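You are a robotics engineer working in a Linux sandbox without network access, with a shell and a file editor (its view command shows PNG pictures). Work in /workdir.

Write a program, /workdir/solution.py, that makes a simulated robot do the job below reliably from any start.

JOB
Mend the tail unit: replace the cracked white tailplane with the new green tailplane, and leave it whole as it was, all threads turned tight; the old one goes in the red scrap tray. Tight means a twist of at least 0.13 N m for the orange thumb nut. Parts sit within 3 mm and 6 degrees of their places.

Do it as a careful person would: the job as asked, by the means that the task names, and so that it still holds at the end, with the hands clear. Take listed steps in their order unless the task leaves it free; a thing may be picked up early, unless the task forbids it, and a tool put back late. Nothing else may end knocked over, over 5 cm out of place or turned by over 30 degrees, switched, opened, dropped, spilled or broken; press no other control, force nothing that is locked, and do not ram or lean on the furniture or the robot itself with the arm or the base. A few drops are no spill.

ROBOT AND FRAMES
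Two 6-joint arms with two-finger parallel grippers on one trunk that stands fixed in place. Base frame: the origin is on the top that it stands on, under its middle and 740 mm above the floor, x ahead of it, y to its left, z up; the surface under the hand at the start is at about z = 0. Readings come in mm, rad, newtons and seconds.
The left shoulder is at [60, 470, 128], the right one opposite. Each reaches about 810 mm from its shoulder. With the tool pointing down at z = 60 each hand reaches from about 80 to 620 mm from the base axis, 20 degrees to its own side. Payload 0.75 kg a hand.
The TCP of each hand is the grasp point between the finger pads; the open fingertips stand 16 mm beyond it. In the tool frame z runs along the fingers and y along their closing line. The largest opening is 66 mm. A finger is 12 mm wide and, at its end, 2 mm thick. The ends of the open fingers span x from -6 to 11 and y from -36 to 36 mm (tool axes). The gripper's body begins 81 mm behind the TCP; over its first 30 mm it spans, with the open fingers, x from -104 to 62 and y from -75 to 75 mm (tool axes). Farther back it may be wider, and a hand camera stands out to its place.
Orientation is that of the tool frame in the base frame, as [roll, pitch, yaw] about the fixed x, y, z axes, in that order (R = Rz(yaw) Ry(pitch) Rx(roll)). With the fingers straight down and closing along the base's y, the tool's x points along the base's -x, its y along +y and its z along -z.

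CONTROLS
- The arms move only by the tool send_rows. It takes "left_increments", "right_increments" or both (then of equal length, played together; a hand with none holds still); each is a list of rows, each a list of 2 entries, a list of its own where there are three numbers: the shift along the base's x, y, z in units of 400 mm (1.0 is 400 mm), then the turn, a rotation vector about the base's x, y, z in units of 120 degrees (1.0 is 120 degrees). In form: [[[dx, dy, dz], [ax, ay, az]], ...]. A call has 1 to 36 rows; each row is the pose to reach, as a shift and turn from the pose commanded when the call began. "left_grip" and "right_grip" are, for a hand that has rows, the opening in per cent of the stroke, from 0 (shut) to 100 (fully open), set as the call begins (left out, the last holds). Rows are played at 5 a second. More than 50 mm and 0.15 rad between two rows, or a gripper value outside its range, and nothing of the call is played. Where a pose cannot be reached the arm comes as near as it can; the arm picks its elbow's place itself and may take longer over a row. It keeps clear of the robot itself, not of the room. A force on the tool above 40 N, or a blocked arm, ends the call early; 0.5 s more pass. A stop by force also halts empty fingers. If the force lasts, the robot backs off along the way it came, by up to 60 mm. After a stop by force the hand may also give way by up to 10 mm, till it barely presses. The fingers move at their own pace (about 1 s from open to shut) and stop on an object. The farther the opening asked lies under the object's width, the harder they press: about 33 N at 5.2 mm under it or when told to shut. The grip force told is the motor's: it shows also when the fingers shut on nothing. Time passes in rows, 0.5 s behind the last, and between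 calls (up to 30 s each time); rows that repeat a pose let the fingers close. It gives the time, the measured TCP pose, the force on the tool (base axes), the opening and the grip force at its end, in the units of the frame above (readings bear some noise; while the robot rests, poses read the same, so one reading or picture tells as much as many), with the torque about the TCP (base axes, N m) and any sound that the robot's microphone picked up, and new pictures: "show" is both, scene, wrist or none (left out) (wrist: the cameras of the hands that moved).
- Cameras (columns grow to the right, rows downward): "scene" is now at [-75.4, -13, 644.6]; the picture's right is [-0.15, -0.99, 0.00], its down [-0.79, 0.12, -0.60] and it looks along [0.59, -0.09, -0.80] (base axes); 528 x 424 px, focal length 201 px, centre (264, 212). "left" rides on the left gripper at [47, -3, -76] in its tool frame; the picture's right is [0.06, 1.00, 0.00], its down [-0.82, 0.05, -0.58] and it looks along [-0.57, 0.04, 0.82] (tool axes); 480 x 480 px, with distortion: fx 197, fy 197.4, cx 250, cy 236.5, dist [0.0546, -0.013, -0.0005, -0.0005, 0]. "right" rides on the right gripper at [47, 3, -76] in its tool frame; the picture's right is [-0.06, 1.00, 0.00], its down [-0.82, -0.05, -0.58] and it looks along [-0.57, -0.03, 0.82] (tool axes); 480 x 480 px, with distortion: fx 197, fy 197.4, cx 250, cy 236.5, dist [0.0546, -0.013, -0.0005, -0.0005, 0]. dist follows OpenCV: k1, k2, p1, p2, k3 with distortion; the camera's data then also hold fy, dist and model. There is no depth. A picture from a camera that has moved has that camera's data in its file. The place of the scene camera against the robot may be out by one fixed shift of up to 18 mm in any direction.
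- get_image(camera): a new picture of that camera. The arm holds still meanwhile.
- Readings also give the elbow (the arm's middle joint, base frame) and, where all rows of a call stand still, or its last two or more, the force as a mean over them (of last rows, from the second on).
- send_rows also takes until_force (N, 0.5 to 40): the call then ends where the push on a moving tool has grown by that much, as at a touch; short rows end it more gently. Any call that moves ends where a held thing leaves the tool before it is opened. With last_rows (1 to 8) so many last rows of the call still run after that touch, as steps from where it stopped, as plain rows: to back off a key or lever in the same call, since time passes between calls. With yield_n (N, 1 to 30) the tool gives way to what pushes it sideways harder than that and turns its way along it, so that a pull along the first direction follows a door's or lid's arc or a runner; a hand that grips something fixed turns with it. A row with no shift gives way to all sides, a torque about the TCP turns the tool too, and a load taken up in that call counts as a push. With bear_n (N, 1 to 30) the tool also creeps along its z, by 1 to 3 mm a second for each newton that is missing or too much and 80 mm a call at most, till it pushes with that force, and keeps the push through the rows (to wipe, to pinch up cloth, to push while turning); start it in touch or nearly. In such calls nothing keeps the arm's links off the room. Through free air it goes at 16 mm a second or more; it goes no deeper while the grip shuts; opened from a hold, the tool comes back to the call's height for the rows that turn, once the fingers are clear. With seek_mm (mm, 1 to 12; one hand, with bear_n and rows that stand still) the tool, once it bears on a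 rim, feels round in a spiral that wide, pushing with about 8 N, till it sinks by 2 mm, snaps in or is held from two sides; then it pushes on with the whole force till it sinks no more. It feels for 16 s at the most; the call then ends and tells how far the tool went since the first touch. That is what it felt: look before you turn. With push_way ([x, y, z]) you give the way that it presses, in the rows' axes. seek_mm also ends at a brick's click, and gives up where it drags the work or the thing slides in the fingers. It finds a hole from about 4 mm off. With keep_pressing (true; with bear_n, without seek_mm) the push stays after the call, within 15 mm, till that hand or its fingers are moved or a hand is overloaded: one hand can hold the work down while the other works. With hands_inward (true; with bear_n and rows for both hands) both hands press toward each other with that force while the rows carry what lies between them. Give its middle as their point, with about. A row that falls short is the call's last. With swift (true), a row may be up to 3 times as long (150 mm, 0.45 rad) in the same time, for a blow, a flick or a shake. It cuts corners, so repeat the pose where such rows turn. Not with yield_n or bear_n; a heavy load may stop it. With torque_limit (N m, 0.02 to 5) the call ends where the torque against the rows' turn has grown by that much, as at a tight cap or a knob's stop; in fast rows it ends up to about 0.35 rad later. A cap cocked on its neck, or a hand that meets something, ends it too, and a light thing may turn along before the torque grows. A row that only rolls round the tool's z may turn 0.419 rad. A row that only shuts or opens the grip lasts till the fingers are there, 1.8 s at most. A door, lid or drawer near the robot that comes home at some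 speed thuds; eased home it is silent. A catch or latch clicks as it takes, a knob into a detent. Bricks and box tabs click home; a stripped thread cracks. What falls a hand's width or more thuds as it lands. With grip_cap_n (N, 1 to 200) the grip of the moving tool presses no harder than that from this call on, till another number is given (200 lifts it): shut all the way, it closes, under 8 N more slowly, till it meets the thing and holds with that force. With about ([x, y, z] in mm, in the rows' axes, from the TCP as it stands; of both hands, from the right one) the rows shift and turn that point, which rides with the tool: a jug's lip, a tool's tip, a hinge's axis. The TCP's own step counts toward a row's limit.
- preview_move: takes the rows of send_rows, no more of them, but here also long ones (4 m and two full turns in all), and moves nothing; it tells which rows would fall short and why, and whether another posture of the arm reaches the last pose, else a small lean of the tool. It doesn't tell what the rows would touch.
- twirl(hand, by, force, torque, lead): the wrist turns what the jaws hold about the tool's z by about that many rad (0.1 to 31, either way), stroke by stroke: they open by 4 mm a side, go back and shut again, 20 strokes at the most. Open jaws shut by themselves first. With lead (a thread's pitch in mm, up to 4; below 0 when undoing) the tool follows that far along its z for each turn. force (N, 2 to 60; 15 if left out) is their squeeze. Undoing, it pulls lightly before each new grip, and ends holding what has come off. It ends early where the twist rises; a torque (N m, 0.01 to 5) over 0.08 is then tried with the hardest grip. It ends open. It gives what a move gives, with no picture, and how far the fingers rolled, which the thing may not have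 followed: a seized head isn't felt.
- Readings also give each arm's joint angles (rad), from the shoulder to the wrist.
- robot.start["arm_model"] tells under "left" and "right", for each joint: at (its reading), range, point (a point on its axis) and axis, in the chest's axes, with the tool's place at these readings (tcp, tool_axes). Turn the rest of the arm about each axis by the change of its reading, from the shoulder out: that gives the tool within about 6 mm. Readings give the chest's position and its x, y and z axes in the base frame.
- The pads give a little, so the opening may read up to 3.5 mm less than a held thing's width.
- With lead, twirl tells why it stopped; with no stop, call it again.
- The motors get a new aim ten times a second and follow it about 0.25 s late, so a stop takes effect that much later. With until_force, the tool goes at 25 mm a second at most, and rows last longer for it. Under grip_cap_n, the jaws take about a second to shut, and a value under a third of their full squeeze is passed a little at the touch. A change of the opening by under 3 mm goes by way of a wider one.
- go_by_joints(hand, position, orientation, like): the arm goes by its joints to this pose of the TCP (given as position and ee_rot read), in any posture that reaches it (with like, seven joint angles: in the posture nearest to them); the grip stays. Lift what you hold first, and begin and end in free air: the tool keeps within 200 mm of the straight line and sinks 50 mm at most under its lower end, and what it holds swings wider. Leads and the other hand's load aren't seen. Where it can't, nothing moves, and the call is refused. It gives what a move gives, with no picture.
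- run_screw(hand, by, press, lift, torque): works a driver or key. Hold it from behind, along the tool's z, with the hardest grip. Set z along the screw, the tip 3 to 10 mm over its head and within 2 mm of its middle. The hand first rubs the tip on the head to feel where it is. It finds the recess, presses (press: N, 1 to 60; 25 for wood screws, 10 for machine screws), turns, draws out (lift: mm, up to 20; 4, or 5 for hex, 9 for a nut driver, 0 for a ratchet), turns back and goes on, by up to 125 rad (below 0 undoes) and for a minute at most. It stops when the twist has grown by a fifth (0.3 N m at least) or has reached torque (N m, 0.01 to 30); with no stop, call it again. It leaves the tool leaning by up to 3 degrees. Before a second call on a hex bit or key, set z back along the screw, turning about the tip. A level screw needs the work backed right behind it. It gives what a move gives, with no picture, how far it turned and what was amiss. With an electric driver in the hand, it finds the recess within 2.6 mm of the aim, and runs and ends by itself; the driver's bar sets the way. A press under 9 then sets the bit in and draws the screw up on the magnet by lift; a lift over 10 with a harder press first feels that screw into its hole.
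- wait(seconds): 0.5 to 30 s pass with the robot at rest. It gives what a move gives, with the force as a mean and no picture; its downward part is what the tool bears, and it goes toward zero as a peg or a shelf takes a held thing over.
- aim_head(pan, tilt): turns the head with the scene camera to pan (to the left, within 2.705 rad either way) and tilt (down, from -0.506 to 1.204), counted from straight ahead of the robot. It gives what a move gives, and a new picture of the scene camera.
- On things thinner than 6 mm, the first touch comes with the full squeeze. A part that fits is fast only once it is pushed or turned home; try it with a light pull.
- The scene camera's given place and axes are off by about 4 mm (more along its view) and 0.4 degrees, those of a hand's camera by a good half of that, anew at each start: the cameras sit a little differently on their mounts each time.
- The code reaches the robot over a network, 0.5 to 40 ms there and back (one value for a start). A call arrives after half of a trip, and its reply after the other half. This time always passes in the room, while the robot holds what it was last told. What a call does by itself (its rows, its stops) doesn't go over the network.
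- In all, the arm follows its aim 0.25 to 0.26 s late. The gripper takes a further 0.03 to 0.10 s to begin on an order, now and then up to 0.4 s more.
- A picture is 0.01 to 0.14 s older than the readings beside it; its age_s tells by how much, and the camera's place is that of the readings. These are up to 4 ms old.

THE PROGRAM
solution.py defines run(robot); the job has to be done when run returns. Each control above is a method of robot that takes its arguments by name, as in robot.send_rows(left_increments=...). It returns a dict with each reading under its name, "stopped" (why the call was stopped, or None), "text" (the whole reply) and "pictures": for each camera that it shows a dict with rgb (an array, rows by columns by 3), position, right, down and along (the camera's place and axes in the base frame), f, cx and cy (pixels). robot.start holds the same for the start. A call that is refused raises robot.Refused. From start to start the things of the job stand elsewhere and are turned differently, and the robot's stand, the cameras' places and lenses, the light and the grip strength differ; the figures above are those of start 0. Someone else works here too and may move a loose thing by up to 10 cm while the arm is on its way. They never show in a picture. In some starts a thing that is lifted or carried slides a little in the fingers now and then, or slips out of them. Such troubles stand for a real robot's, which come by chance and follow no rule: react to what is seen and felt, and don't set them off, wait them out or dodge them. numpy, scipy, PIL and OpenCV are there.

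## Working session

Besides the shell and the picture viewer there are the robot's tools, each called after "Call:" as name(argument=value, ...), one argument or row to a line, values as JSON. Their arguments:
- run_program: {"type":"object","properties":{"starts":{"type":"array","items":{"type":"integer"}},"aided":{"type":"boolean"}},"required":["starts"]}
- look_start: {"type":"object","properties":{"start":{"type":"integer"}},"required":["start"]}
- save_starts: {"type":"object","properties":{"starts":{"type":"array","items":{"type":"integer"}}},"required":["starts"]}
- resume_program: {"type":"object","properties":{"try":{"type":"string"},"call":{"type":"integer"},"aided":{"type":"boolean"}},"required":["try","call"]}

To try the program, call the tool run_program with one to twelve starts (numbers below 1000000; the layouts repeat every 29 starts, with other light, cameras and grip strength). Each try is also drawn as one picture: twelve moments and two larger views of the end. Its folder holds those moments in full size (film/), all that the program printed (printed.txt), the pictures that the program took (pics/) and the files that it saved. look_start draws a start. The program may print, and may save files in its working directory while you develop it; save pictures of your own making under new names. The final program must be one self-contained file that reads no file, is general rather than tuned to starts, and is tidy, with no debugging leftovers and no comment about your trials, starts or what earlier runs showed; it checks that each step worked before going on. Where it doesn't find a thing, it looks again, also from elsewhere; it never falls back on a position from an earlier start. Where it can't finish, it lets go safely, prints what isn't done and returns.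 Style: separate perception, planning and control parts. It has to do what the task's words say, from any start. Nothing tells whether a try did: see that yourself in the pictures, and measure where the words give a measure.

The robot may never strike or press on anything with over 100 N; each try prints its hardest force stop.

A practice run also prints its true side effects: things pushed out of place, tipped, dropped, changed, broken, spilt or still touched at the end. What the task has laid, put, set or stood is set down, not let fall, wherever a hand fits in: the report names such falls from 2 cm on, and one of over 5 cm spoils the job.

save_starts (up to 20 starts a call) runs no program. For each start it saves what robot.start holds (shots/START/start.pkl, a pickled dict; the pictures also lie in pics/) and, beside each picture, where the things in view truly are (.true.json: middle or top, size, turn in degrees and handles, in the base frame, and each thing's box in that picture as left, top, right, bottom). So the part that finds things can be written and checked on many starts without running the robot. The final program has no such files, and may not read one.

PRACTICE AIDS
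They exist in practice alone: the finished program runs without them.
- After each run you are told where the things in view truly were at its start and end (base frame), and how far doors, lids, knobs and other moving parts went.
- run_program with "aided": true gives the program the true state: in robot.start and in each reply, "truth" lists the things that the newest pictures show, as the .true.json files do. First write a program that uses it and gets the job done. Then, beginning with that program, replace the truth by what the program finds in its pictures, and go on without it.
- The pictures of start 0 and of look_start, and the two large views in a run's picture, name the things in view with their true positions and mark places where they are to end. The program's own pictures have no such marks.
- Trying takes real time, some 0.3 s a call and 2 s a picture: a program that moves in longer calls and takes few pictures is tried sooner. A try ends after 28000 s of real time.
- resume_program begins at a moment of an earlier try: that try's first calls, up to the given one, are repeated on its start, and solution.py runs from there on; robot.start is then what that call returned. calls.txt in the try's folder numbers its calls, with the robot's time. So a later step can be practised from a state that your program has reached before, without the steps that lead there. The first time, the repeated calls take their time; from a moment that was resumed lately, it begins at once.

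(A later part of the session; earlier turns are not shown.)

```bash
cd /workdir && cat src/f_job.py
```

```text
# ----------------------------------------------------------------------------
# Control: looking for things with the hands' cameras
# ----------------------------------------------------------------------------

PLANE_HEIGHTS = (RACK_TOP + PLANE_THICKNESS, PLANE_TOP, BOARD_TOP + PLANE_THICKNESS, 60.0)


class Lookout:
    """Keeps the scene up to date."""

    def __init__(self, arms, scene):
        self.arms, self.scene = arms, scene

    def use(self, arm):
        """Takes the other hand out of the way."""
        for other in self.arms:
            if other is not arm and apart(other.pose, home(other)) > 30:
                other.travel(home(other))
        return arm

    def views(self, near):
        """Pictures from one lookout after the other, the nearest first."""
        places = [(arm, place) for arm in self.arms for place in lookouts(arm)]
        for arm, place in sorted(places, key=lambda item: apart(item[1], near)):
            if strain(arm, place) < 0.4:
                self.use(arm).travel(place, opening=STROKE, look=True)
                yield arm.look()

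    def anchor(self, arm):
        """Ties the arm's view of the grid to the cell in which the two nuts stand; gives the saddle's frame."""
        for place in [None] + lookouts(arm)[2:4] + lookouts(arm)[:2]:
            if place is not None:
                arm.travel(place, look=True)
            pair = nut_pair(arm.look(), NUT_TOP) if arm.look().located else None
            if pair is not None:
                cell = np.r_[GRID * np.round((pair[:2, 3] - STUDS_ON_BOARD) / GRID), 0]
                arm.shift_board(cell)
                return levelled(shifted(pair, -cell), SADDLE_TOP)
        raise Trouble("the tail unit is not in sight")

    def sight(self, arm, part):
        """Renews a part's frame from where the hand rests; if it isn't there, it counts as lost."""
        plays = (STANDING, STANDING) if part.shape is NUT else (LEVEL, LEVEL if part is self.scene.fitted else LYING)
        found = part.shape.locate(part.views + [arm.look()], self.scene.expected(part), *plays)
        noted('see', arm, part.shape, found, self.scene.expected(part))  #D
        if found is None:
            part.lost = True
            raise Trouble(f"the {part.shape.name} is not where it was expected")
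        self.scene.place(part, found)

    def sight_loose_nut(self, arm, nut):
        """The same for a nut that may lie in any posture."""
        spots = [spot for spot in orange_spots(arm.look()) if spot.covers(nut.frame, 15)]
        found = self.scene.nut_at(max(spots, key=lambda spot: spot.area)) if spots else None
        note('  spot', fr(found), [round(getattr(s, 'difference', -1), 3) for s in spots], near_truth(arm, NUT, nut.frame))  #D
        if found is None:
            self.sight(arm, nut)
        else:
            self.scene.place(nut, standing_nut(arm.look(), found) if tilt_of(found) < 0.1 else found)

    def sight_load(self, arm, needed=True):
        """Renews the frame of what the hand holds."""
        part, view = arm.load, arm.look()
        if arm.opening < 8:
            raise Trouble(f"the {part.shape.name} has slipped out")
        play = NUT_IN_HAND if part.shape is NUT else PLANE_IN_HAND
        found = part.shape.locate([view], arm.pose @ arm.held, play, play) if arm.held[2, 2] < -0.5 else None
        noted('load', arm, part.shape, found, arm.pose @ arm.held)  #D
        if found is not None:
            arm.held = inverse(arm.pose) @ found
        elif needed:
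            raise Trouble(f"the {part.shape.name} is not seen in the hand")
        part.frame = arm.pose @ arm.held

    def search(self, shape, heights, near):
        """Looks all over the work place for a thing that lies level at one of these heights."""
        for view in self.views(near):
            rough = shape.search(view, heights)
            found = None if rough is None else shape.locate([view], rough, LEVEL, LEVEL)
            note('  search', shape.name, view.located, fr(rough), '%.2f' % shape.score, fr(found), '%.2f' % getattr(shape, 'share', 0))  #D
            if found is not None:
                return found
        raise OutOfReach(f"the {shape.name} is nowhere in sight")

    def find_tray(self, arm):
        """Renews the tray's frame; if it isn't where it was, looks all over the work place."""
        found = None if self.scene.tray is None else TRAY.locate([arm.look()], self.scene.tray, LEVEL, PUSHED)
        note('  tray', fr(found), getattr(TRAY, 'share', 0))  #D
        self.scene.tray = self.search(TRAY, [BOARD_TOP + TRAY_HEIGHT], home(arm)) if found is None else found

    def find_plane(self, plane):
        """Looks all over the work place for a plane. One that is loose may lie aslant, so it takes several views."""
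        shape, plane.views, guesses = plane.shape, [], []
        if plane is self.scene.fitted:
            return self.scene.place(plane, self.search(shape, [PLANE_TOP], self.scene.seat))
        found, share = None, 0.0
        for view in self.views(plane.frame):
            rough = shape.search(view, PLANE_HEIGHTS) if view.located else None
            note('  rough', shape.name, view.located, fr(rough), '%.2f' % getattr(shape, 'score', 0))  #D
            if rough is not None:
                plane.views.append(view)
                guesses.append(rough)
                found, share = best_fit(shape.match_fallen(plane.views, guess) for guess in guesses[-3:])
                note('  found' if len(guesses) > 2 else '  early', fr(found), '%.2f' % share, [near_truth(a, shape, found) for a in self.arms])  #D
                if share > 0.8 and len(guesses) >= 3:
                    break
        if share < 0.55:
            raise OutOfReach(f"the {shape.name} is nowhere in sight")
        self.scene.place(plane, found)

    def find_nut(self, nut):
        """Looks all over the work place for a nut. One that is found on its stud counts as screwed on."""
        scene, nut.parked = self.scene, False
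        if nut.screwed is not None:
            self.find_plane(scene.fitted)
        others = [scene.expected(other) for other in scene.nuts if other is not nut and not other.lost]
        for view in self.views(scene.expected(nut)):
            for spot in orange_spots(view):
                if scene.fitted is not None and spot.covers(scene.on_stud(nut, THREAD / 2), 6):
                    nut.screwed, nut.lost = UNDONE if nut.screwed is None else nut.screwed, False
                    return
                found = None if any(spot.covers(other, 12) for other in others) else scene.nut_at(spot)
                note('  hunt', spot.eye + spot.distance * spot.way, fr(found), getattr(spot, 'difference', None))  #D
                if found is not None:
                    nut.screwed = None
                    scene.place(nut, found)
                    return
        raise OutOfReach("a thumb nut is nowhere in sight")

    def find_studs(self):
        """Renews the saddle's frame from its bare studs."""
        saddle = self.scene.saddle
        arm = self.use(nearest_arm(self.arms, saddle))
        for shift in ([-55, 0, 0], [20, 0, 0], [-40, 45 * arm.sign, 0], [-75, 0, 40]):
            arm.travel(over(shifted(saddle, shift), 50), opening=STROKE, look=True)
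            found = BARE_STUDS.locate([arm.look()], saddle, LEVEL, PUSHED) if arm.look().located else None
            noted('see', arm, BARE_STUDS, found, saddle)  #D
            if found is not None:
                self.scene.saddle = found
                return
        raise Trouble("the studs are not in sight")


# ----------------------------------------------------------------------------
# Control: the job, step by step
# ----------------------------------------------------------------------------

TRIES = 7
TIGHT = 0.17
DITHER = [(0, 0)] * 2 + list(ring(0.8, 5)[[0, 2, 4, 1, 3]])


class Job:
    """Each step begins with what is known of the scene, so that it can be tried again after any trouble."""

    def __init__(self, robot):
        self.troubles = (Trouble, robot.Refused, ArithmeticError, ValueError)
        self.arms = [Arm(robot, "left"), Arm(robot, "right")]
        self.scene = Scene()
        self.eyes = Lookout(self.arms, self.scene)
        self.twists = {nut: [] for nut in self.scene.nuts}
        for arm in self.arms:
            arm.board = flat(np.r_[sum(either.reading[:2, 3] for either in self.arms) / 2, 0])
            mount = measure_mount(View(robot.start["pictures"][arm.side]), arm.side, arm.opening)
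            arm.mount = arm.mount if mount is None else mount
            note(arm.side, 'mount', mount is not None)  #D

    def survey(self):
        scene = self.scene
        for arm, other in zip(self.arms, self.arms[::-1]):
            arm.aim_anew()
            scene.saddle = self.eyes.anchor(arm)
            other.board = arm.board if arm is self.arms[0] else other.board
            arm.travel(home(arm))
            note(arm.side, 'board', arm.board[:2, 3], arm.error, fr(scene.saddle))  #D
        scene.origin = scene.saddle
        for part in scene.nuts + [scene.old]:
            scene.place(part, scene.expected(part))
        self.eyes.find_tray(self.arms[1])
        scene.rack = self.eyes.search(NEW_PLANE, PLANE_HEIGHTS[:1], home(self.arms[0]))
        scene.place(scene.new, scene.rack)

    def lower_over_studs(self, arm, seat, rise):
        """Lowers the load to its seat. `rise` is its height above the seat when it meets the studs' tips."""
        for dither in DITHER:
            hover = shifted(seat, [*dither, rise + 1.5])
            arm.move(hover @ inverse(arm.held), stride=6, look=True)
            self.eyes.sight_load(arm)
            goal = hover @ inverse(arm.held)
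            arm.settle(goal, within=0.3, height=0.7)
            show(arm, 'hover', goal)  #D
            arm.move(raised(goal, -8), stride=1.6, still_shoulder=True, look=True)
            self.eyes.sight_load(arm)
            show(arm, 'probe %.1f' % (hover[2, 3] - carry(arm.load.frame, HOLES)[:, 2].max()), goal)  #D
            if carry(arm.load.frame, HOLES)[:, 2].max() < hover[2, 3] - 3.3:
                arm.move(seat @ inverse(arm.held), stride=3)
                return
            arm.move(raised(goal, 4), stride=3)
        raise Trouble(f"the {arm.load.shape.name} does not go over the studs")

    # A nut on its stud

    def approach_stud(self, nut, wrist):
        """Brings the open fingers just above a nut on its stud, with the wrist at this angle."""
        arm = self.eyes.use(nearest_arm(self.arms, self.scene.expected(nut)))
        arm.travel(over(self.scene.expected(nut), 75), opening=NUT_OPENING)
        arm.roll_to(wrist, look=True)
        self.eyes.sight(arm, nut)
        arm.move(over(nut.frame, APPROACH, yaw_of(arm.pose)), look=True)
        return arm

    def clasp(self, arm, nut, wrist, force, sink):
        """Takes the nut with the wrist at this angle; gives the command that leans the hand on it."""
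        if arm.opening < NUT_OPENING - 5 or abs(arm.command[WRIST] - wrist) > 0.2:
            arm.roll_to(wrist, opening=NUT_OPENING, look=True)
        self.eyes.sight(arm, nut)
        goal = clasp_pose(self.scene, nut, yaw_of(arm.pose))
        arm.settle(goal, within=0.6, height=1.3)
        arm.grip(0, force)
        show(arm, 'clasp', goal)  #D
        if not 16.5 < arm.opening < 22:
            raise Trouble("the thumb nut is not between the fingers")
        return arm.hold_for(goal, sink)

    def unscrew(self, nut):
        """Turns a nut off its stud and lifts it; gives the arm that holds it."""
        arm = self.approach_stud(nut, WRIST_RANGE)
        for _ in range(14):
            hold = self.clasp(arm, nut, WRIST_RANGE, 25, 0.0)
            if nut.screwed >= THREAD:
                arm.roll(-0.5, pace=0.06, hold=hold)
                hold = None
            if nut.screwed > UNDONE:
                arm.roll_to(-WRIST_RANGE, hold=hold)
                nut.screwed -= 2 * WRIST_RANGE
            if nut.screwed <= UNDONE and self.lift_off(arm, nut):
                return arm
        raise Trouble("the thumb nut does not come off")

    def lift_off(self, arm, nut):
        """Lifts an undone nut; tells whether the unit stays behind, and if not, sets it down again."""
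        low = arm.pose
        arm.load, nut.screwed = nut, None
        arm.held = inverse(low) @ flat([*low[:2, 3], self.scene.on_stud(nut, 0)[2, 3]], yaw_of(low))
        arm.move(raised(low, 14), stride=4, look=True)
        plane = self.scene.fitted
        still, risen = (plane.shape.fit([arm.look()], raised(self.scene.seat, height), LEVEL) for height in (0, 12))
        note('  lift', fr(still[0]), '%.2f %.2f' % (still[1], risen[1]), near_truth(arm, plane.shape, still[0]))  #D
        if risen[1] > still[1] + 0.2:
            arm.load, nut.screwed = None, 0.0
            arm.move(low, stride=4)
            return False
        if still[1] > plane.shape.quorum:
            self.scene.place(plane, still[0])
        return True

    def screw_on(self, arm, nut):
        """Turns a nut down in long strokes, and then in short ones till its twist tells that it is tight."""
        nut.screwed = max(nut.screwed, 0.0)
        while nut.screwed < THREAD - 3.1:
            hold = self.clasp(arm, nut, -WRIST_RANGE, 200, 1.5)
            angle = min(2 * WRIST_RANGE, THREAD - 3 - nut.screwed)
            nut.screwed += angle
            arm.roll(angle, hold=hold)
        hold, twists, borne = self.clasp(arm, nut, -WRIST_RANGE, 200, 1.0), self.twists[nut], 0.0
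        while True:
            idle = np.median(twists[:9]) if len(twists) > 8 else 0.04
            twist, rising = (np.mean(twists[-count:]) - idle if len(twists) > 3 else 0.0 for count in (4, 2))
            if twist > TIGHT or borne > 0.6:
                return
            if nut.screwed > 2.2 * THREAD:
                raise Trouble("the thumb nut does not come tight")
            if arm.command[WRIST] > WRIST_RANGE - 0.2 or arm.pose[2, 3] < LOWEST_CLASP - 2.8:
                hold = self.clasp(arm, nut, -WRIST_RANGE, 200, 1.0)
            step = 0.05 if rising > 0.05 else 0.2
            borne = borne + step if twist > 0.12 else 0.0
            nut.screwed += step
            arm.roll(step, pace=step / 3, hold=hold)
            hold = None
            twists.append(arm.twist)
            note('   step %.2f' % (nut.screwed - THREAD), arm.twist, dq(arm)[WRIST], arm.pose[:3, 3], arm.opening)  #D

    # A loose nut

    def pick_nut(self, nut):
        """Takes a loose nut as it lies; gives the arm that holds it."""
        arm = self.eyes.use(nearest_arm(self.arms, nut.frame))
        arm.travel(viewpoint(arm, nut.frame), opening=NUT_OPENING, look=True)
        self.eyes.sight_loose_nut(arm, nut)
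        for _ in range(3):
            planned, (arm, goal) = nut.frame, nut_grasp(self.arms, self.scene, nut, arm.look())
            note('  nut grasp', arm.side, goal[:3, 3], 'yaw %.0f' % math.degrees(yaw_of(goal)), 'lean', goal[:3, 2])  #D
            self.eyes.use(arm).travel(backed(goal, APPROACH), opening=NUT_OPENING, look=True)
            self.eyes.sight_loose_nut(arm, nut)
            if apart(nut.frame, planned) < 8 and nut.frame[:3, 2] @ planned[:3, 2] > 0.95:
                break
        goal = self.scene.above_floor(shifted(goal, head_of(nut.frame) - head_of(planned)), NUT_OPENING)
        arm.move(goal, stride=5)
        arm.settle(goal, within=0.8, height=1.0)
        arm.grip(0, look=True)
        show(arm, 'picked', goal)  #D
        if not 12 < arm.opening < 23:
            raise Trouble("the thumb nut is not between the fingers")
        standing = flat(nut.frame[:3, 3], yaw_of(goal))
        arm.load, arm.held = nut, inverse(arm.pose) @ (standing if tilt_of(nut.frame) < 0.1 else nut.frame)
        arm.held[1, 3] = 0
        self.eyes.sight_load(arm, needed=False)
        arm.move(backed(arm.pose, APPROACH), stride=8)
        return arm

    def park(self, arm):
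        """Sets the held nut down on a free spot of the board."""
        nut, choices = arm.load, []
        for spot in parking_spots(arm):
            arm.travel(overhead(over(spot, 0)), look=True)
            around = np.vstack([ring(radius, 24) for radius in (6, 13, 20, 27, 34)]) + spot[:2, 3]
            choices.append((bareness(arm.look(), bare_board(arm.look()), around), spot))
            note('  bare', spot[:2, 3], '%.2f' % choices[-1][0])  #D
            if choices[-1][0] > 0.92:
                break
        spot = max(choices, key=lambda choice: choice[0])[1]
        arm.travel(raised(nut_release(self.scene, arm.held, spot), 15), look=True)
        self.eyes.sight_load(arm, needed=False)
        arm.move(nut_release(self.scene, arm.held, spot), stride=4)
        show(arm, 'parked', nut_release(self.scene, arm.held, spot))  #D
        arm.grip(NUT_OPENING)
        arm.load, nut.frame, nut.parked = None, spot, held_squarely(arm.held)
        arm.move(backed(arm.pose, 35), stride=10, look=True)
        if nut.parked:
            self.eyes.sight(arm, nut)

    def fetch_nut(self, nut):
        """Takes a loose nut squarely; one that lies otherwise is first stood up. Gives the arm."""
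        for _ in range(5):
            arm = self.pick_nut(nut)
            if held_squarely(arm.held):
                return arm
            self.park(arm)
        raise Trouble("the thumb nut does not stand up")

    # A loose plane

    def pick_plane(self, plane, target, usual_only=False):
        """Takes a plane and lifts it clear of the studs; gives the arm that holds it."""
        plane.frame = self.scene.expected(plane)
        for last in (False, True):
            arm, grasp = plane_grasp(self.arms, self.scene, plane, target, usual_only)
            goal = backed(plane.frame @ grasp, APPROACH + 6)
            self.eyes.use(arm).travel(goal if last else overhead(goal), opening=STROKE, look=True)
            self.eyes.sight(arm, plane)
        goal = self.scene.above_floor(plane.frame @ grasp, STROKE)
        arm.move(goal, stride=7)
        arm.settle(goal, within=1.0, height=1.2)
        arm.grip(0, look=True)
        show(arm, 'picked', goal)  #D
        if not 40 < arm.opening < 54:
            raise Trouble(f"the {plane.shape.name} is not between the fingers")
        arm.load, arm.held, plane.views = plane, inverse(arm.pose) @ plane.frame, []
        self.scene.fitted = None
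        self.eyes.sight_load(arm, needed=False)
        sideways = way_out(self.scene, plane.frame, arm.pose)
        note('  way out', sideways)  #D
        if sideways.any():
            arm.move(shifted(arm.pose, sideways + [0, 0, 5]), stride=6)
        arm.move(raised(arm.pose, 32), stride=3, look=True)
        self.eyes.sight_load(arm, needed=False)
        return arm

    def lay_down(self, arm):
        """Lays the held plane down: the old one in the tray, the new one on its rack."""
        plane, scene = arm.load, self.scene
        place = tray_place(scene.tray, plane.frame) if plane is scene.old else scene.rack
        arm.travel(overhead(place @ inverse(arm.held)), look=True)
        self.eyes.sight_load(arm, needed=False)
        arm.move(raised(place, 45) @ inverse(arm.held), look=True)
        self.eyes.sight_load(arm, needed=False)
        if plane is scene.old:
            tray = TRAY.locate([arm.look()], scene.tray, LEVEL, LEVEL)
            noted('see', arm, TRAY, tray, scene.tray)  #D
            place = tray_place(scene.tray if tray is None else tray, plane.frame)
        arm.move(scene.above_floor(raised(place, 0.5) @ inverse(arm.held), 54), stride=6)
        show(arm, 'laid', place @ inverse(arm.held))  #D
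        arm.grip(60)
        arm.load, plane.frame = None, place
        arm.move(raised(arm.pose, 60), stride=10, look=True)
        self.eyes.sight(arm, plane)

    # The steps

    def take_off_nut(self, nut):
        """Leaves the nut standing on the board. One that can't be got at now is left for later."""
        try:
            if nut.lost:
                self.eyes.find_nut(nut)
            if not nut.parked:
                self.park(self.fetch_nut(nut) if nut.screwed is None else self.unscrew(nut))
        except OutOfReach:
            if nut.screwed is not None:
                raise
            nut.lost = True

    def scrap_old_plane(self):
        plane, scene = self.scene.old, self.scene
        if plane.lost:
            self.eyes.find_plane(plane)
        if not scene.scrapped:
            arm = self.pick_plane(plane, tray_place(scene.tray, scene.expected(plane)))
            self.lay_down(arm)
            self.eyes.find_tray(arm)
        if not scene.scrapped:
            raise Trouble("the white tailplane does not lie in the tray")

    def fit_new_plane(self):
        plane, scene = self.scene.new, self.scene
        if plane.lost:
            self.eyes.find_plane(plane)
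        if not lies_at(plane.frame, scene.seat, 3):
            if not lies_at(plane.frame, scene.rack, 12):
                self.lay_down(self.pick_plane(plane, scene.rack))
            self.eyes.find_studs()
            arm = self.pick_plane(plane, scene.seat, usual_only=True)
            arm.travel(raised(scene.seat, STUD_HEIGHT + 15) @ inverse(arm.held), look=True)
            self.eyes.sight_load(arm)
            self.lower_over_studs(arm, scene.seat, STUD_HEIGHT)
            arm.grip(STROKE)
            arm.load, plane.frame = None, scene.seat
            arm.move(raised(arm.pose, 40), stride=8, look=True)
            self.eyes.sight(arm, plane)
            if not lies_at(plane.frame, scene.seat, 3):
                raise Trouble("the green tailplane does not lie on the saddle")
        scene.fitted = plane
        scene.place(plane, plane.frame)

    def put_on_nut(self, nut):
        scene = self.scene
        if scene.new.lost:
            self.eyes.find_plane(scene.new)
        if nut.lost:
            self.eyes.find_nut(nut)
        if nut.screwed is None:
            arm = self.fetch_nut(nut)
            arm.travel(over(shifted(scene.stud_of(nut), [14, 0, 0]), 50), look=True)
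            self.eyes.sight_load(arm)
            stud = STUD_END.locate([arm.look()], scene.stud_of(nut), STANDING)
            noted('see', arm, STUD_END, stud, scene.stud_of(nut))  #D
            if stud is not None:
                scene.saddle = shifted(scene.saddle, (stud - scene.stud_of(nut))[:3, 3])
            seat = raised(scene.on_stud(nut, 0), -1)
            self.lower_over_studs(arm, seat, SADDLE_TOP + STUD_HEIGHT + NUT_HEIGHT - seat[2, 3])
            arm.load, nut.screwed = None, 0.0
        else:
            arm = self.approach_stud(nut, -WRIST_RANGE)
        self.screw_on(arm, nut)
        arm.grip(NUT_OPENING)
        arm.move(raised(arm.pose, 40), stride=10, look=True)
        seen = NUT.locate([arm.look()], scene.expected(nut), UPRIGHT) if arm.look().located else None
        note('  height', fr(seen))  #D
        if seen is not None and seen[2, 3] > NUT_TOP + 3:
            self.twists[nut].clear()
            self.park(self.unscrew(nut))
            raise Trouble("the thumb nut has jammed above the tailplane")
        self.eyes.sight(arm, nut)
        self.eyes.sight(arm, scene.new)
        scene.place(nut, nut.frame)

    def clear_hands(self):
        self.eyes.use(None)

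    def recover(self):
        """Brings both hands into free air, and sets down what they still hold."""
        self.scene.old.lost = self.scene.new.lost = True
        for arm in self.arms:
            if arm.load is not None:
                arm.grip(0)
                if arm.opening < 8:
                    arm.load.frame, arm.load.lost, arm.load = arm.pose @ arm.held, True, None
            if arm.load is None:
                arm.grip(arm.opening + 15)
            if arm.pose[2, 3] < CLEAR_HEIGHT - 10:
                if arm.load is None or arm.load.shape is NUT:
                    arm.move(backed(arm.pose, APPROACH), stride=8)
                arm.move(overhead(arm.pose), stride=10)
            arm.aim_anew()
            if arm.load is not None:
                (self.park if arm.load.shape is NUT else self.lay_down)(arm)

    def attempt(self, step, troubled=False):
        """Tries a step till it works; tells whether it did."""
        for _ in range(TRIES):
            try:
                if troubled:
                    self.recover()
                step()
                return True
            except self.troubles as trouble:
                print(f"Trouble: {trouble}")
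                note('TROUBLE', trouble, traceback.format_exc() if not isinstance(trouble, Trouble) else ''); snapshot(self)  #D
                troubled = True
        return False

    def steps(self):
        nuts = list(zip(("right", "left"), self.scene.nuts))
        return ([("finding the parts", self.survey)]
                + [(f"taking off the {side} nut", partial(self.take_off_nut, nut)) for side, nut in nuts]
                + [("laying the white tailplane in the tray", self.scrap_old_plane)]
                + [(f"making the {side} nut ready", partial(self.take_off_nut, nut)) for side, nut in nuts]
                + [("fitting the green tailplane", self.fit_new_plane)]
                + [(f"tightening the {side} nut", partial(self.put_on_nut, nut)) for side, nut in nuts]
                + [("taking the hands away", self.clear_hands)])

    def run(self):
        steps = self.steps()
        steps = steps[self.__dict__.setdefault('done', 0):]  #D
        for number, (_, step) in enumerate(steps):
            if not self.attempt(step):
                self.attempt(self.clear_hands, troubled=True)
                print("Not done: " + "; ".join(name for name, _ in steps[number:]) + ".")
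                return
            self.done += 1; note('STEP DONE', steps[number][0], fr(self.scene.saddle), max(a.reply['clock'] for a in self.arms)); snapshot(self)  #D
        print("The tail unit is mended.")


def run(robot):
    Job(robot).run()
```

```bash
cd /workdir && cat src/a_geom.py src/b_view.py
```

```text
import itertools
import math
from functools import lru_cache, partial

import cv2
import numpy as np
from scipy import ndimage as ndi
from scipy.optimize import least_squares
from scipy.spatial import cKDTree
from scipy.spatial.transform import Rotation

# ----------------------------------------------------------------------------
# Geometry helpers (millimetres and radians; poses are 4 x 4 matrices)
# ----------------------------------------------------------------------------


def turn(vector):
    return Rotation.from_rotvec(vector).as_matrix()


def turn_of(matrix):
    return Rotation.from_matrix(matrix).as_rotvec()


def pose(rotation=None, position=(0, 0, 0)):
    result = np.eye(4)
    if rotation is not None:
        result[:3, :3] = rotation
    result[:3, 3] = position
    return result


def flat(position, yaw=0.0):
    return pose(turn([0, 0, yaw]), position)


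def tipped(pitch, yaw):
    return turn([0, 0, yaw]) @ turn([0, pitch, 0])


def downward(position, yaw=0.0, pitch=0.0):
    """A tool pose with the fingers down; at yaw 0 they close along y. A pitch below 0 lowers the camera."""
    return pose(tipped(pitch, yaw) @ np.diag([-1.0, 1.0, -1.0]), position)


def inverse(frame):
    return pose(frame[:3, :3].T, -frame[:3, :3].T @ frame[:3, 3])


def carry(frame, points):
    return np.asarray(points, float) @ frame[:3, :3].T + frame[:3, 3]


def carry_by_each(steps, points):
    """The points, shifted and turned by each of many steps."""
    return points @ turn(steps[:, 3:]).transpose(0, 2, 1) + steps[:, None, :3]


def offset(goal, start):
    """The shift and the turn vector that lead from start to goal."""
    return np.r_[goal[:3, 3] - start[:3, 3], turn_of(goal[:3, :3] @ start[:3, :3].T)]


def displaced(frame, step):
    return pose(turn(step[3:]) @ frame[:3, :3], frame[:3, 3] + step[:3])


def stepped(frame, step):
    """A frame shifted and turned in its own axes."""
    return frame @ pose(turn(step[3:]), step[:3])


def shifted(frame, shift):
    return pose(frame[:3, :3], frame[:3, 3] + shift)


def raised(frame, height):
    return shifted(frame, [0, 0, height])


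def levelled(frame, height):
    return flat([frame[0, 3], frame[1, 3], height], yaw_of(frame))


def tilt_of(frame):
    return math.acos(np.clip(frame[2, 2], -1, 1))


def yaw_of(frame):
    return math.atan2(-frame[0, 1], frame[1, 1])


def wrapped(angle):
    return (angle + math.pi) % (2 * math.pi) - math.pi


def length(vector):
    return float(np.linalg.norm(vector))


def unit(vectors):
    return vectors / np.maximum(np.linalg.norm(vectors, axis=-1, keepdims=True), 1e-9)


def apart(one, other):
    return length(one[:3, 3] - other[:3, 3])


def orthonormal(matrix):
    left, _, right = np.linalg.svd(matrix)
    return left @ right


# ----------------------------------------------------------------------------
# Perception: cameras
# ----------------------------------------------------------------------------

BOARD_TOP = 9.0
BOARD_HALF = np.array([140.0, 400.0])
GRID = 50.0
CAMERA_MOUNT = {
    "right": pose(turn(np.radians([-26.90, -28.55, 90.21])), [47.0, 2.6, -76.3]),
    "left": pose(turn(np.radians([-28.10, -26.45, 83.63])), [47.0, -2.6, -76.3]),
}
# Straight edges of a finger in the tool frame; y counts from the pad's face.
FINGER_EDGES = np.array([[[-1.6, 0.14, 16.0], [-23.4, 6.2, -45.0]],
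                         [[9.0, 0.35, 15.8], [-1.0, 0.21, 15.5]],
                         [[17.52, 20.74, -30.0], [8.01, 2.36, 15.5]]])


def sample(image, points):
    """Bilinear look-up at pixel positions of any leading shape."""
    points = np.asarray(points, float)
    where = [points[..., 1].ravel(), points[..., 0].ravel()]
    layers = [image] if image.ndim == 2 else np.moveaxis(image, 2, 0)
    values = np.stack([ndi.map_coordinates(layer, where, order=1, mode="nearest") for layer in layers], -1)
    return values.reshape(points.shape[:-1] + image.shape[2:])


class View:
    """One picture with its lens, and the camera's pose in the frame in use."""

    def __init__(self, picture):
        self.image = np.asarray(picture["rgb"], np.float32)
        self.focal = np.array([picture["f"], picture.get("fy", picture["f"])], float)
        self.centre = np.array([picture["cx"], picture["cy"]], float) - 0.5
        self.dist = np.array(picture.get("dist", np.zeros(5)), float)
        axes = np.column_stack([picture["right"], picture["down"], picture["along"]])
        self.pose = pose(orthonormal(axes), picture["position"])

    def rays(self, pixels):
        """Directions in the camera's own axes."""
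        lens = np.array([[self.focal[0], 0, self.centre[0]], [0, self.focal[1], self.centre[1]], [0, 0, 1]])
        pixels = np.asarray(pixels, float).reshape(-1, 1, 2)
        plain = cv2.undistortPointsIter(pixels, lens, self.dist, None, None, (3, 20, 1e-6)).reshape(-1, 2)
        return np.column_stack([plain, np.ones(len(plain))])

    def project(self, points, camera=None):
        local = carry(inverse(self.pose if camera is None else camera), points)
        depth = np.maximum(local[..., 2], 1e-3)
        x, y = local[..., 0] / depth, local[..., 1] / depth
        k1, k2, p1, p2, k3 = self.dist
        r2 = np.minimum(x * x + y * y, 4.0)
        gain = 1 + r2 * (k1 + r2 * (k2 + r2 * k3))
        bent = np.stack([x * gain + 2 * p1 * x * y + p2 * (r2 + 2 * x * x),
                         y * gain + p1 * (r2 + 2 * y * y) + 2 * p2 * x * y], -1)
        return bent * self.focal + self.centre

    def on_plane(self, pixels, height):
        """Where the pixels' rays meet the level plane at this height."""
        ways = self.rays(pixels) @ self.pose[:3, :3].T
        eye = self.pose[:3, 3]
        return eye + ways * ((height - eye[2]) / np.minimum(ways[:, 2], -1e-3))[:, None]

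    def shows(self, pixels, margin=3):
        size = np.array(self.image.shape[1::-1])
        return ((pixels >= margin) & (pixels < size - margin)).all(-1)

    def outline(self, points, ways, camera=None):
        """Pixels of edge points, and the picture's normals to their directions."""
        pixels = self.project(points, camera)
        along = unit(self.project(points + 0.1 * ways, camera) - pixels)
        return pixels, np.stack([-along[..., 1], along[..., 0]], -1)


def find_steps(layer, pixels, normals, reach):
    """Along each normal: the place where the layer rises most steeply, and that slope."""
    steps = np.arange(-reach, reach + 0.01, 0.5)
    line = pixels[:, None] + steps[None, :, None] * normals[:, None]
    beside = (normals[:, ::-1] * [-1, 1])[:, None]
    profile = sum(sample(layer, line + k * beside) for k in (-0.7, 0, 0.7)) / 3
    slope = 2 * ndi.gaussian_filter1d(profile, 1.5, axis=1, order=1, mode="nearest")
    peak = np.clip(slope.argmax(1), 1, len(steps) - 2)
    before, top, after = (slope[np.arange(len(pixels)), peak + k] for k in (-1, 0, 1))
    fraction = np.clip(0.5 * (before - after) / np.minimum(before - 2 * top + after, -1e-6), -1, 1)
    inside = (peak > 1) & (peak < len(steps) - 2)
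    return pixels + (steps[peak] + 0.5 * fraction)[:, None] * normals, top * inside


def finger_outline(opening):
    points, ways = [], []
    for side in (-1, 1):
        for edge, shares in zip(FINGER_EDGES, (np.linspace(0.05, 0.8, 20), np.linspace(0.2, 0.8, 6),
                                               np.linspace(0.2, 0.95, 16))):
            first, last = (edge + [0, opening / 2, 0]) * [1, side, 1]
            points += [first + share * (last - first) for share in shares]
            ways += [side * unit(last - first)] * len(shares)
    return np.array(points), np.array(ways)


def finger_mask(view, mount, opening):
    """The two wedges of the picture in which the fingers stand."""
    mask = np.zeros(view.image.shape[:2], np.uint8)
    for side in (-1, 1):
        (inner, up), _, (out, outer) = view.project((FINGER_EDGES + [0, opening / 2, 0]) * [1, side, 1], mount)
        wedge = [inner, inner + 900 * unit(up - inner), outer + 900 * unit(out - outer), outer]
        cv2.fillPoly(mask, [np.int32(wedge)], 1)
    return cv2.dilate(mask, np.ones((9, 9))) > 0


def measure_mount(view, side, opening):
    """The hand camera's pose in the tool frame, from the open fingers' outline; None if unclear."""
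    nominal = CAMERA_MOUNT[side]
    light = 16 * np.sqrt(view.image.max(2) + 1)
    soft = ndi.gaussian_filter(light, 1.5)
    points, ways = finger_outline(opening)
    across, deep = np.arange(-7.5, 7.6, 1.5), np.arange(-12, 12.1, 1.5)
    trials = np.stack(np.meshgrid(across, across, deep), -1).reshape(-1, 3) @ nominal[:3, :3].T
    pixels, normals = view.outline(points - trials[:, None], ways, nominal)
    inner = sample(soft, pixels - 3 * normals)
    score = np.clip(sample(soft, pixels + 3 * normals) - inner, -10, 40) - np.maximum(inner - 140, 0)
    step = np.r_[trials[score.sum(1).argmax()], 0, 0, 0]
    for reach in (7, 4, 3):
        pixels, normals = view.outline(points, ways, displaced(nominal, step))
        found, slope = find_steps(light, pixels, normals, reach)
        clear = (slope > 5) & view.shows(pixels, 8)

        def misfit(trial):
            pixels, normals = view.outline(points, ways, displaced(nominal, trial))
            return np.r_[((found - pixels) * normals).sum(1) * clear, 200 * trial[3:]]

        fit = least_squares(misfit, step, loss="cauchy", f_scale=reach / 8, x_scale="jac", max_nfev=15)
        step = fit.x
    agreeing = clear & (np.abs(fit.fun[:len(points)]) < 0.6)
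    return displaced(nominal, step) if agreeing.mean() > 0.65 else None


def grid_ridges(view):
    """Points on the thin light lines of the board, with their normals in the picture."""
    grey = view.image @ np.float32([0.3, 0.6, 0.1])
    gx, gy, xx, xy, yy = (ndi.gaussian_filter(grey, 1.1, order=order)
                          for order in ((0, 1), (1, 0), (0, 2), (1, 1), (2, 0)))
    spread = np.hypot(xx - yy, 2 * xy)
    sharp, blunt = (spread - xx - yy) / 2, (spread + xx + yy) / 2
    weight = np.maximum(sharp, 0)
    angle = 0.5 * np.arctan2(ndi.gaussian_filter(-2 * xy * weight, 1.5),
                             ndi.gaussian_filter((yy - xx) * weight, 1.5))
    nx, ny = np.cos(angle), np.sin(angle)
    bend = -(xx * nx * nx + 2 * xy * nx * ny + yy * ny * ny)
    crest = (gx * nx + gy * ny) / np.maximum(bend, 1e-6)
    ridge = ((bend > np.maximum(0.8, 0.016 * ndi.gaussian_filter(grey, 3))) & (np.abs(blunt) < 0.5 * sharp)
             & (np.abs(crest) * np.maximum(np.abs(nx), np.abs(ny)) <= 0.55))
    rows, columns = np.nonzero(ridge)
    normals = np.column_stack([nx[ridge], ny[ridge]])
    points = np.column_stack([columns, rows]) + crest[ridge][:, None] * normals
    soft = cv2.GaussianBlur(view.image, (0, 0), 1.0)
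    one, middle, other = (sample(soft, points + k * normals) for k in (-3.5, 0, 3.5))
    ground = (one + other) / 2
    keep = (view.shows(points, 4) & (np.abs(one - other).max(1) < 0.12 * ground.mean(1) + 3)
            & (ground[:, 2] > 0.8 * ground[:, 0]) & (ground[:, 2] > 0.7 * ground[:, 1])
            & (ground.mean(1) > 18) & ((middle - np.maximum(one, other))[:, 1] > 1.5))
    points, normals = points[keep], normals[keep]
    if len(points) < 20:
        return points[:0], normals[:0]
    pairs = cKDTree(points).query_pairs(14.0, output_type="ndarray")
    own, mate = np.r_[pairs[:, 0], pairs[:, 1]], np.r_[pairs[:, 1], pairs[:, 0]]
    dx, dy = (points[mate] - points[own]).T
    for width in (1.6, 0.9):
        in_line = ((np.abs(dx * normals[own, 0] + dy * normals[own, 1]) < width)
                   & (np.abs((normals[own] * normals[mate]).sum(1)) > 0.9))
        count = np.bincount(own[in_line], minlength=len(points)) + 1
        mx, my, sxx, sxy, syy = (np.bincount(own[in_line], values[in_line], len(points)) / count
                                 for values in (dx, dy, dx * dx, dx * dy, dy * dy))
        sxx, sxy, syy = sxx - mx * mx, sxy - mx * my, syy - my * my
        angle = 0.5 * np.arctan2(2 * sxy, sxx - syy)
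        normals = np.column_stack([-np.sin(angle), np.cos(angle)])
    keep = (count >= 7) & (sxx + syy > 8)
    return points[keep], normals[keep]


class GridFit:
    """Finds the camera's pose over the board from its grid; the expected pose settles the cell."""

    def __init__(self, view):
        self.expected = view.pose
        self.focal = view.focal.mean()
        points, normals = grid_ridges(view)
        if len(points):
            near = (np.abs(view.on_plane(points, BOARD_TOP)[:, :2]) < BOARD_HALF + 90).all(1)
            points, normals = points[near], normals[near]
        self.count = len(points)
        if self.count:
            self.rays = view.rays(points)
            self.ahead = view.rays(points + normals[:, ::-1] * [-1, 1])

    def families(self, rotation):
        """For each point the board axis (0 or 1) along which its line runs."""
        here, ahead = self.rays @ rotation.T, self.ahead @ rotation.T
        way = np.abs(ahead[:, :2] / ahead[:, 2:] - here[:, :2] / here[:, 2:])
        return (way[:, 1] > way[:, 0]).astype(int)

    def rotation_from_directions(self):
        rotation = self.expected[:3, :3]
        planes = unit(np.cross(self.rays, self.ahead))
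        for scale in (0.15, 0.1, 0.06, 0.04, 0.03, 0.02, 0.02):
            ways, normals = np.eye(3)[self.families(rotation)], planes @ rotation.T
            error, slope = (normals * ways).sum(1), np.cross(normals, ways)
            weighted = slope.T / (1 + (error / scale) ** 2) ** 2
            rotation = turn(-np.linalg.solve(weighted @ slope + 0.01 * np.eye(3), weighted @ error)) @ rotation
        return rotation

    def position_from_spacing(self, rotation):
        across = 1 - self.families(rotation)
        ways = self.rays @ rotation.T
        slopes = ways[:, :2] / -ways[:, 2:]
        heights = self.expected[2, 3] - BOARD_TOP + np.arange(-24, 24.1)
        waves = np.exp(2j * np.pi * np.outer(heights, slopes[np.arange(self.count), across]) / GRID)
        waves /= 1 + (slopes ** 2).sum(1)
        sums = np.stack([waves[:, across == axis].sum(1) for axis in (0, 1)], 1)
        best = np.abs(sums).sum(1).argmax()
        return np.r_[-np.angle(sums[best]) * GRID / (2 * np.pi), heights[best] + BOARD_TOP]

    def refine(self, rotation, eye):
        """Returns the pose, the share of the points that agree, and the position's spread."""
        family = self.families(rotation)
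        ways, index = np.eye(3)[family], (np.arange(self.count), 1 - family)
        for scale in (4, 3, 2, 1.2, 0.8, 0.5, 0.5, 0.5):
            eye[:2] -= GRID * np.round((eye[:2] - self.expected[:2, 3]) / GRID)
            rays = self.rays @ rotation.T
            line = eye + rays * ((BOARD_TOP - eye[2]) / np.minimum(rays[:, 2], -1e-3))[:, None]
            line[index] = GRID * np.round(line[index] / GRID)
            planes = np.cross(line - eye, ways)
            gain = self.focal / np.linalg.norm((planes @ rotation)[:, :2], axis=1)
            error = (planes * rays).sum(1) * gain
            slope = np.column_stack([np.cross(rays, ways), np.cross(rays, planes)]) * gain[:, None]
            usable = (np.abs(line[:, :2]) < BOARD_HALF).all(1) & (np.abs(line[index]) < BOARD_HALF[1] - 1.5 * GRID)
            weighted = slope.T * usable / (1 + (error / scale) ** 2) ** 2
            normal = weighted @ slope + np.diag([1e-4] * 3 + [1.0] * 3)
            step = -np.linalg.solve(normal, weighted @ error)
            eye, rotation = eye + step[:3], turn(step[3:]) @ rotation
        share = (usable & (np.abs(error) < 0.7)).sum() / max(usable.sum(), 0.5 * self.count)
        return pose(rotation, eye), share, 0.5 * math.sqrt(np.trace(np.linalg.inv(normal)[:3, :3]))

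    def solve(self):
        """The camera's pose, or None where the grid is not seen well enough."""
        if self.count < 120:
            return None
        aimed = self.rotation_from_directions()
        nudges = [np.zeros(3)] + [sign * 0.05 * axis for axis in np.eye(3)[:2] for sign in (1, -1)]
        for rotation in [self.expected[:3, :3]] + [turn(nudge) @ aimed for nudge in nudges]:
            found, share, spread = self.refine(rotation, self.position_from_spacing(rotation))
            step = offset(found, self.expected)
            if share > 0.85 and spread < 1.5 and abs(step[2]) < 25 and length(step[3:]) < 0.25:
                self.share, self.spread = share, spread
                return found
        return None
```

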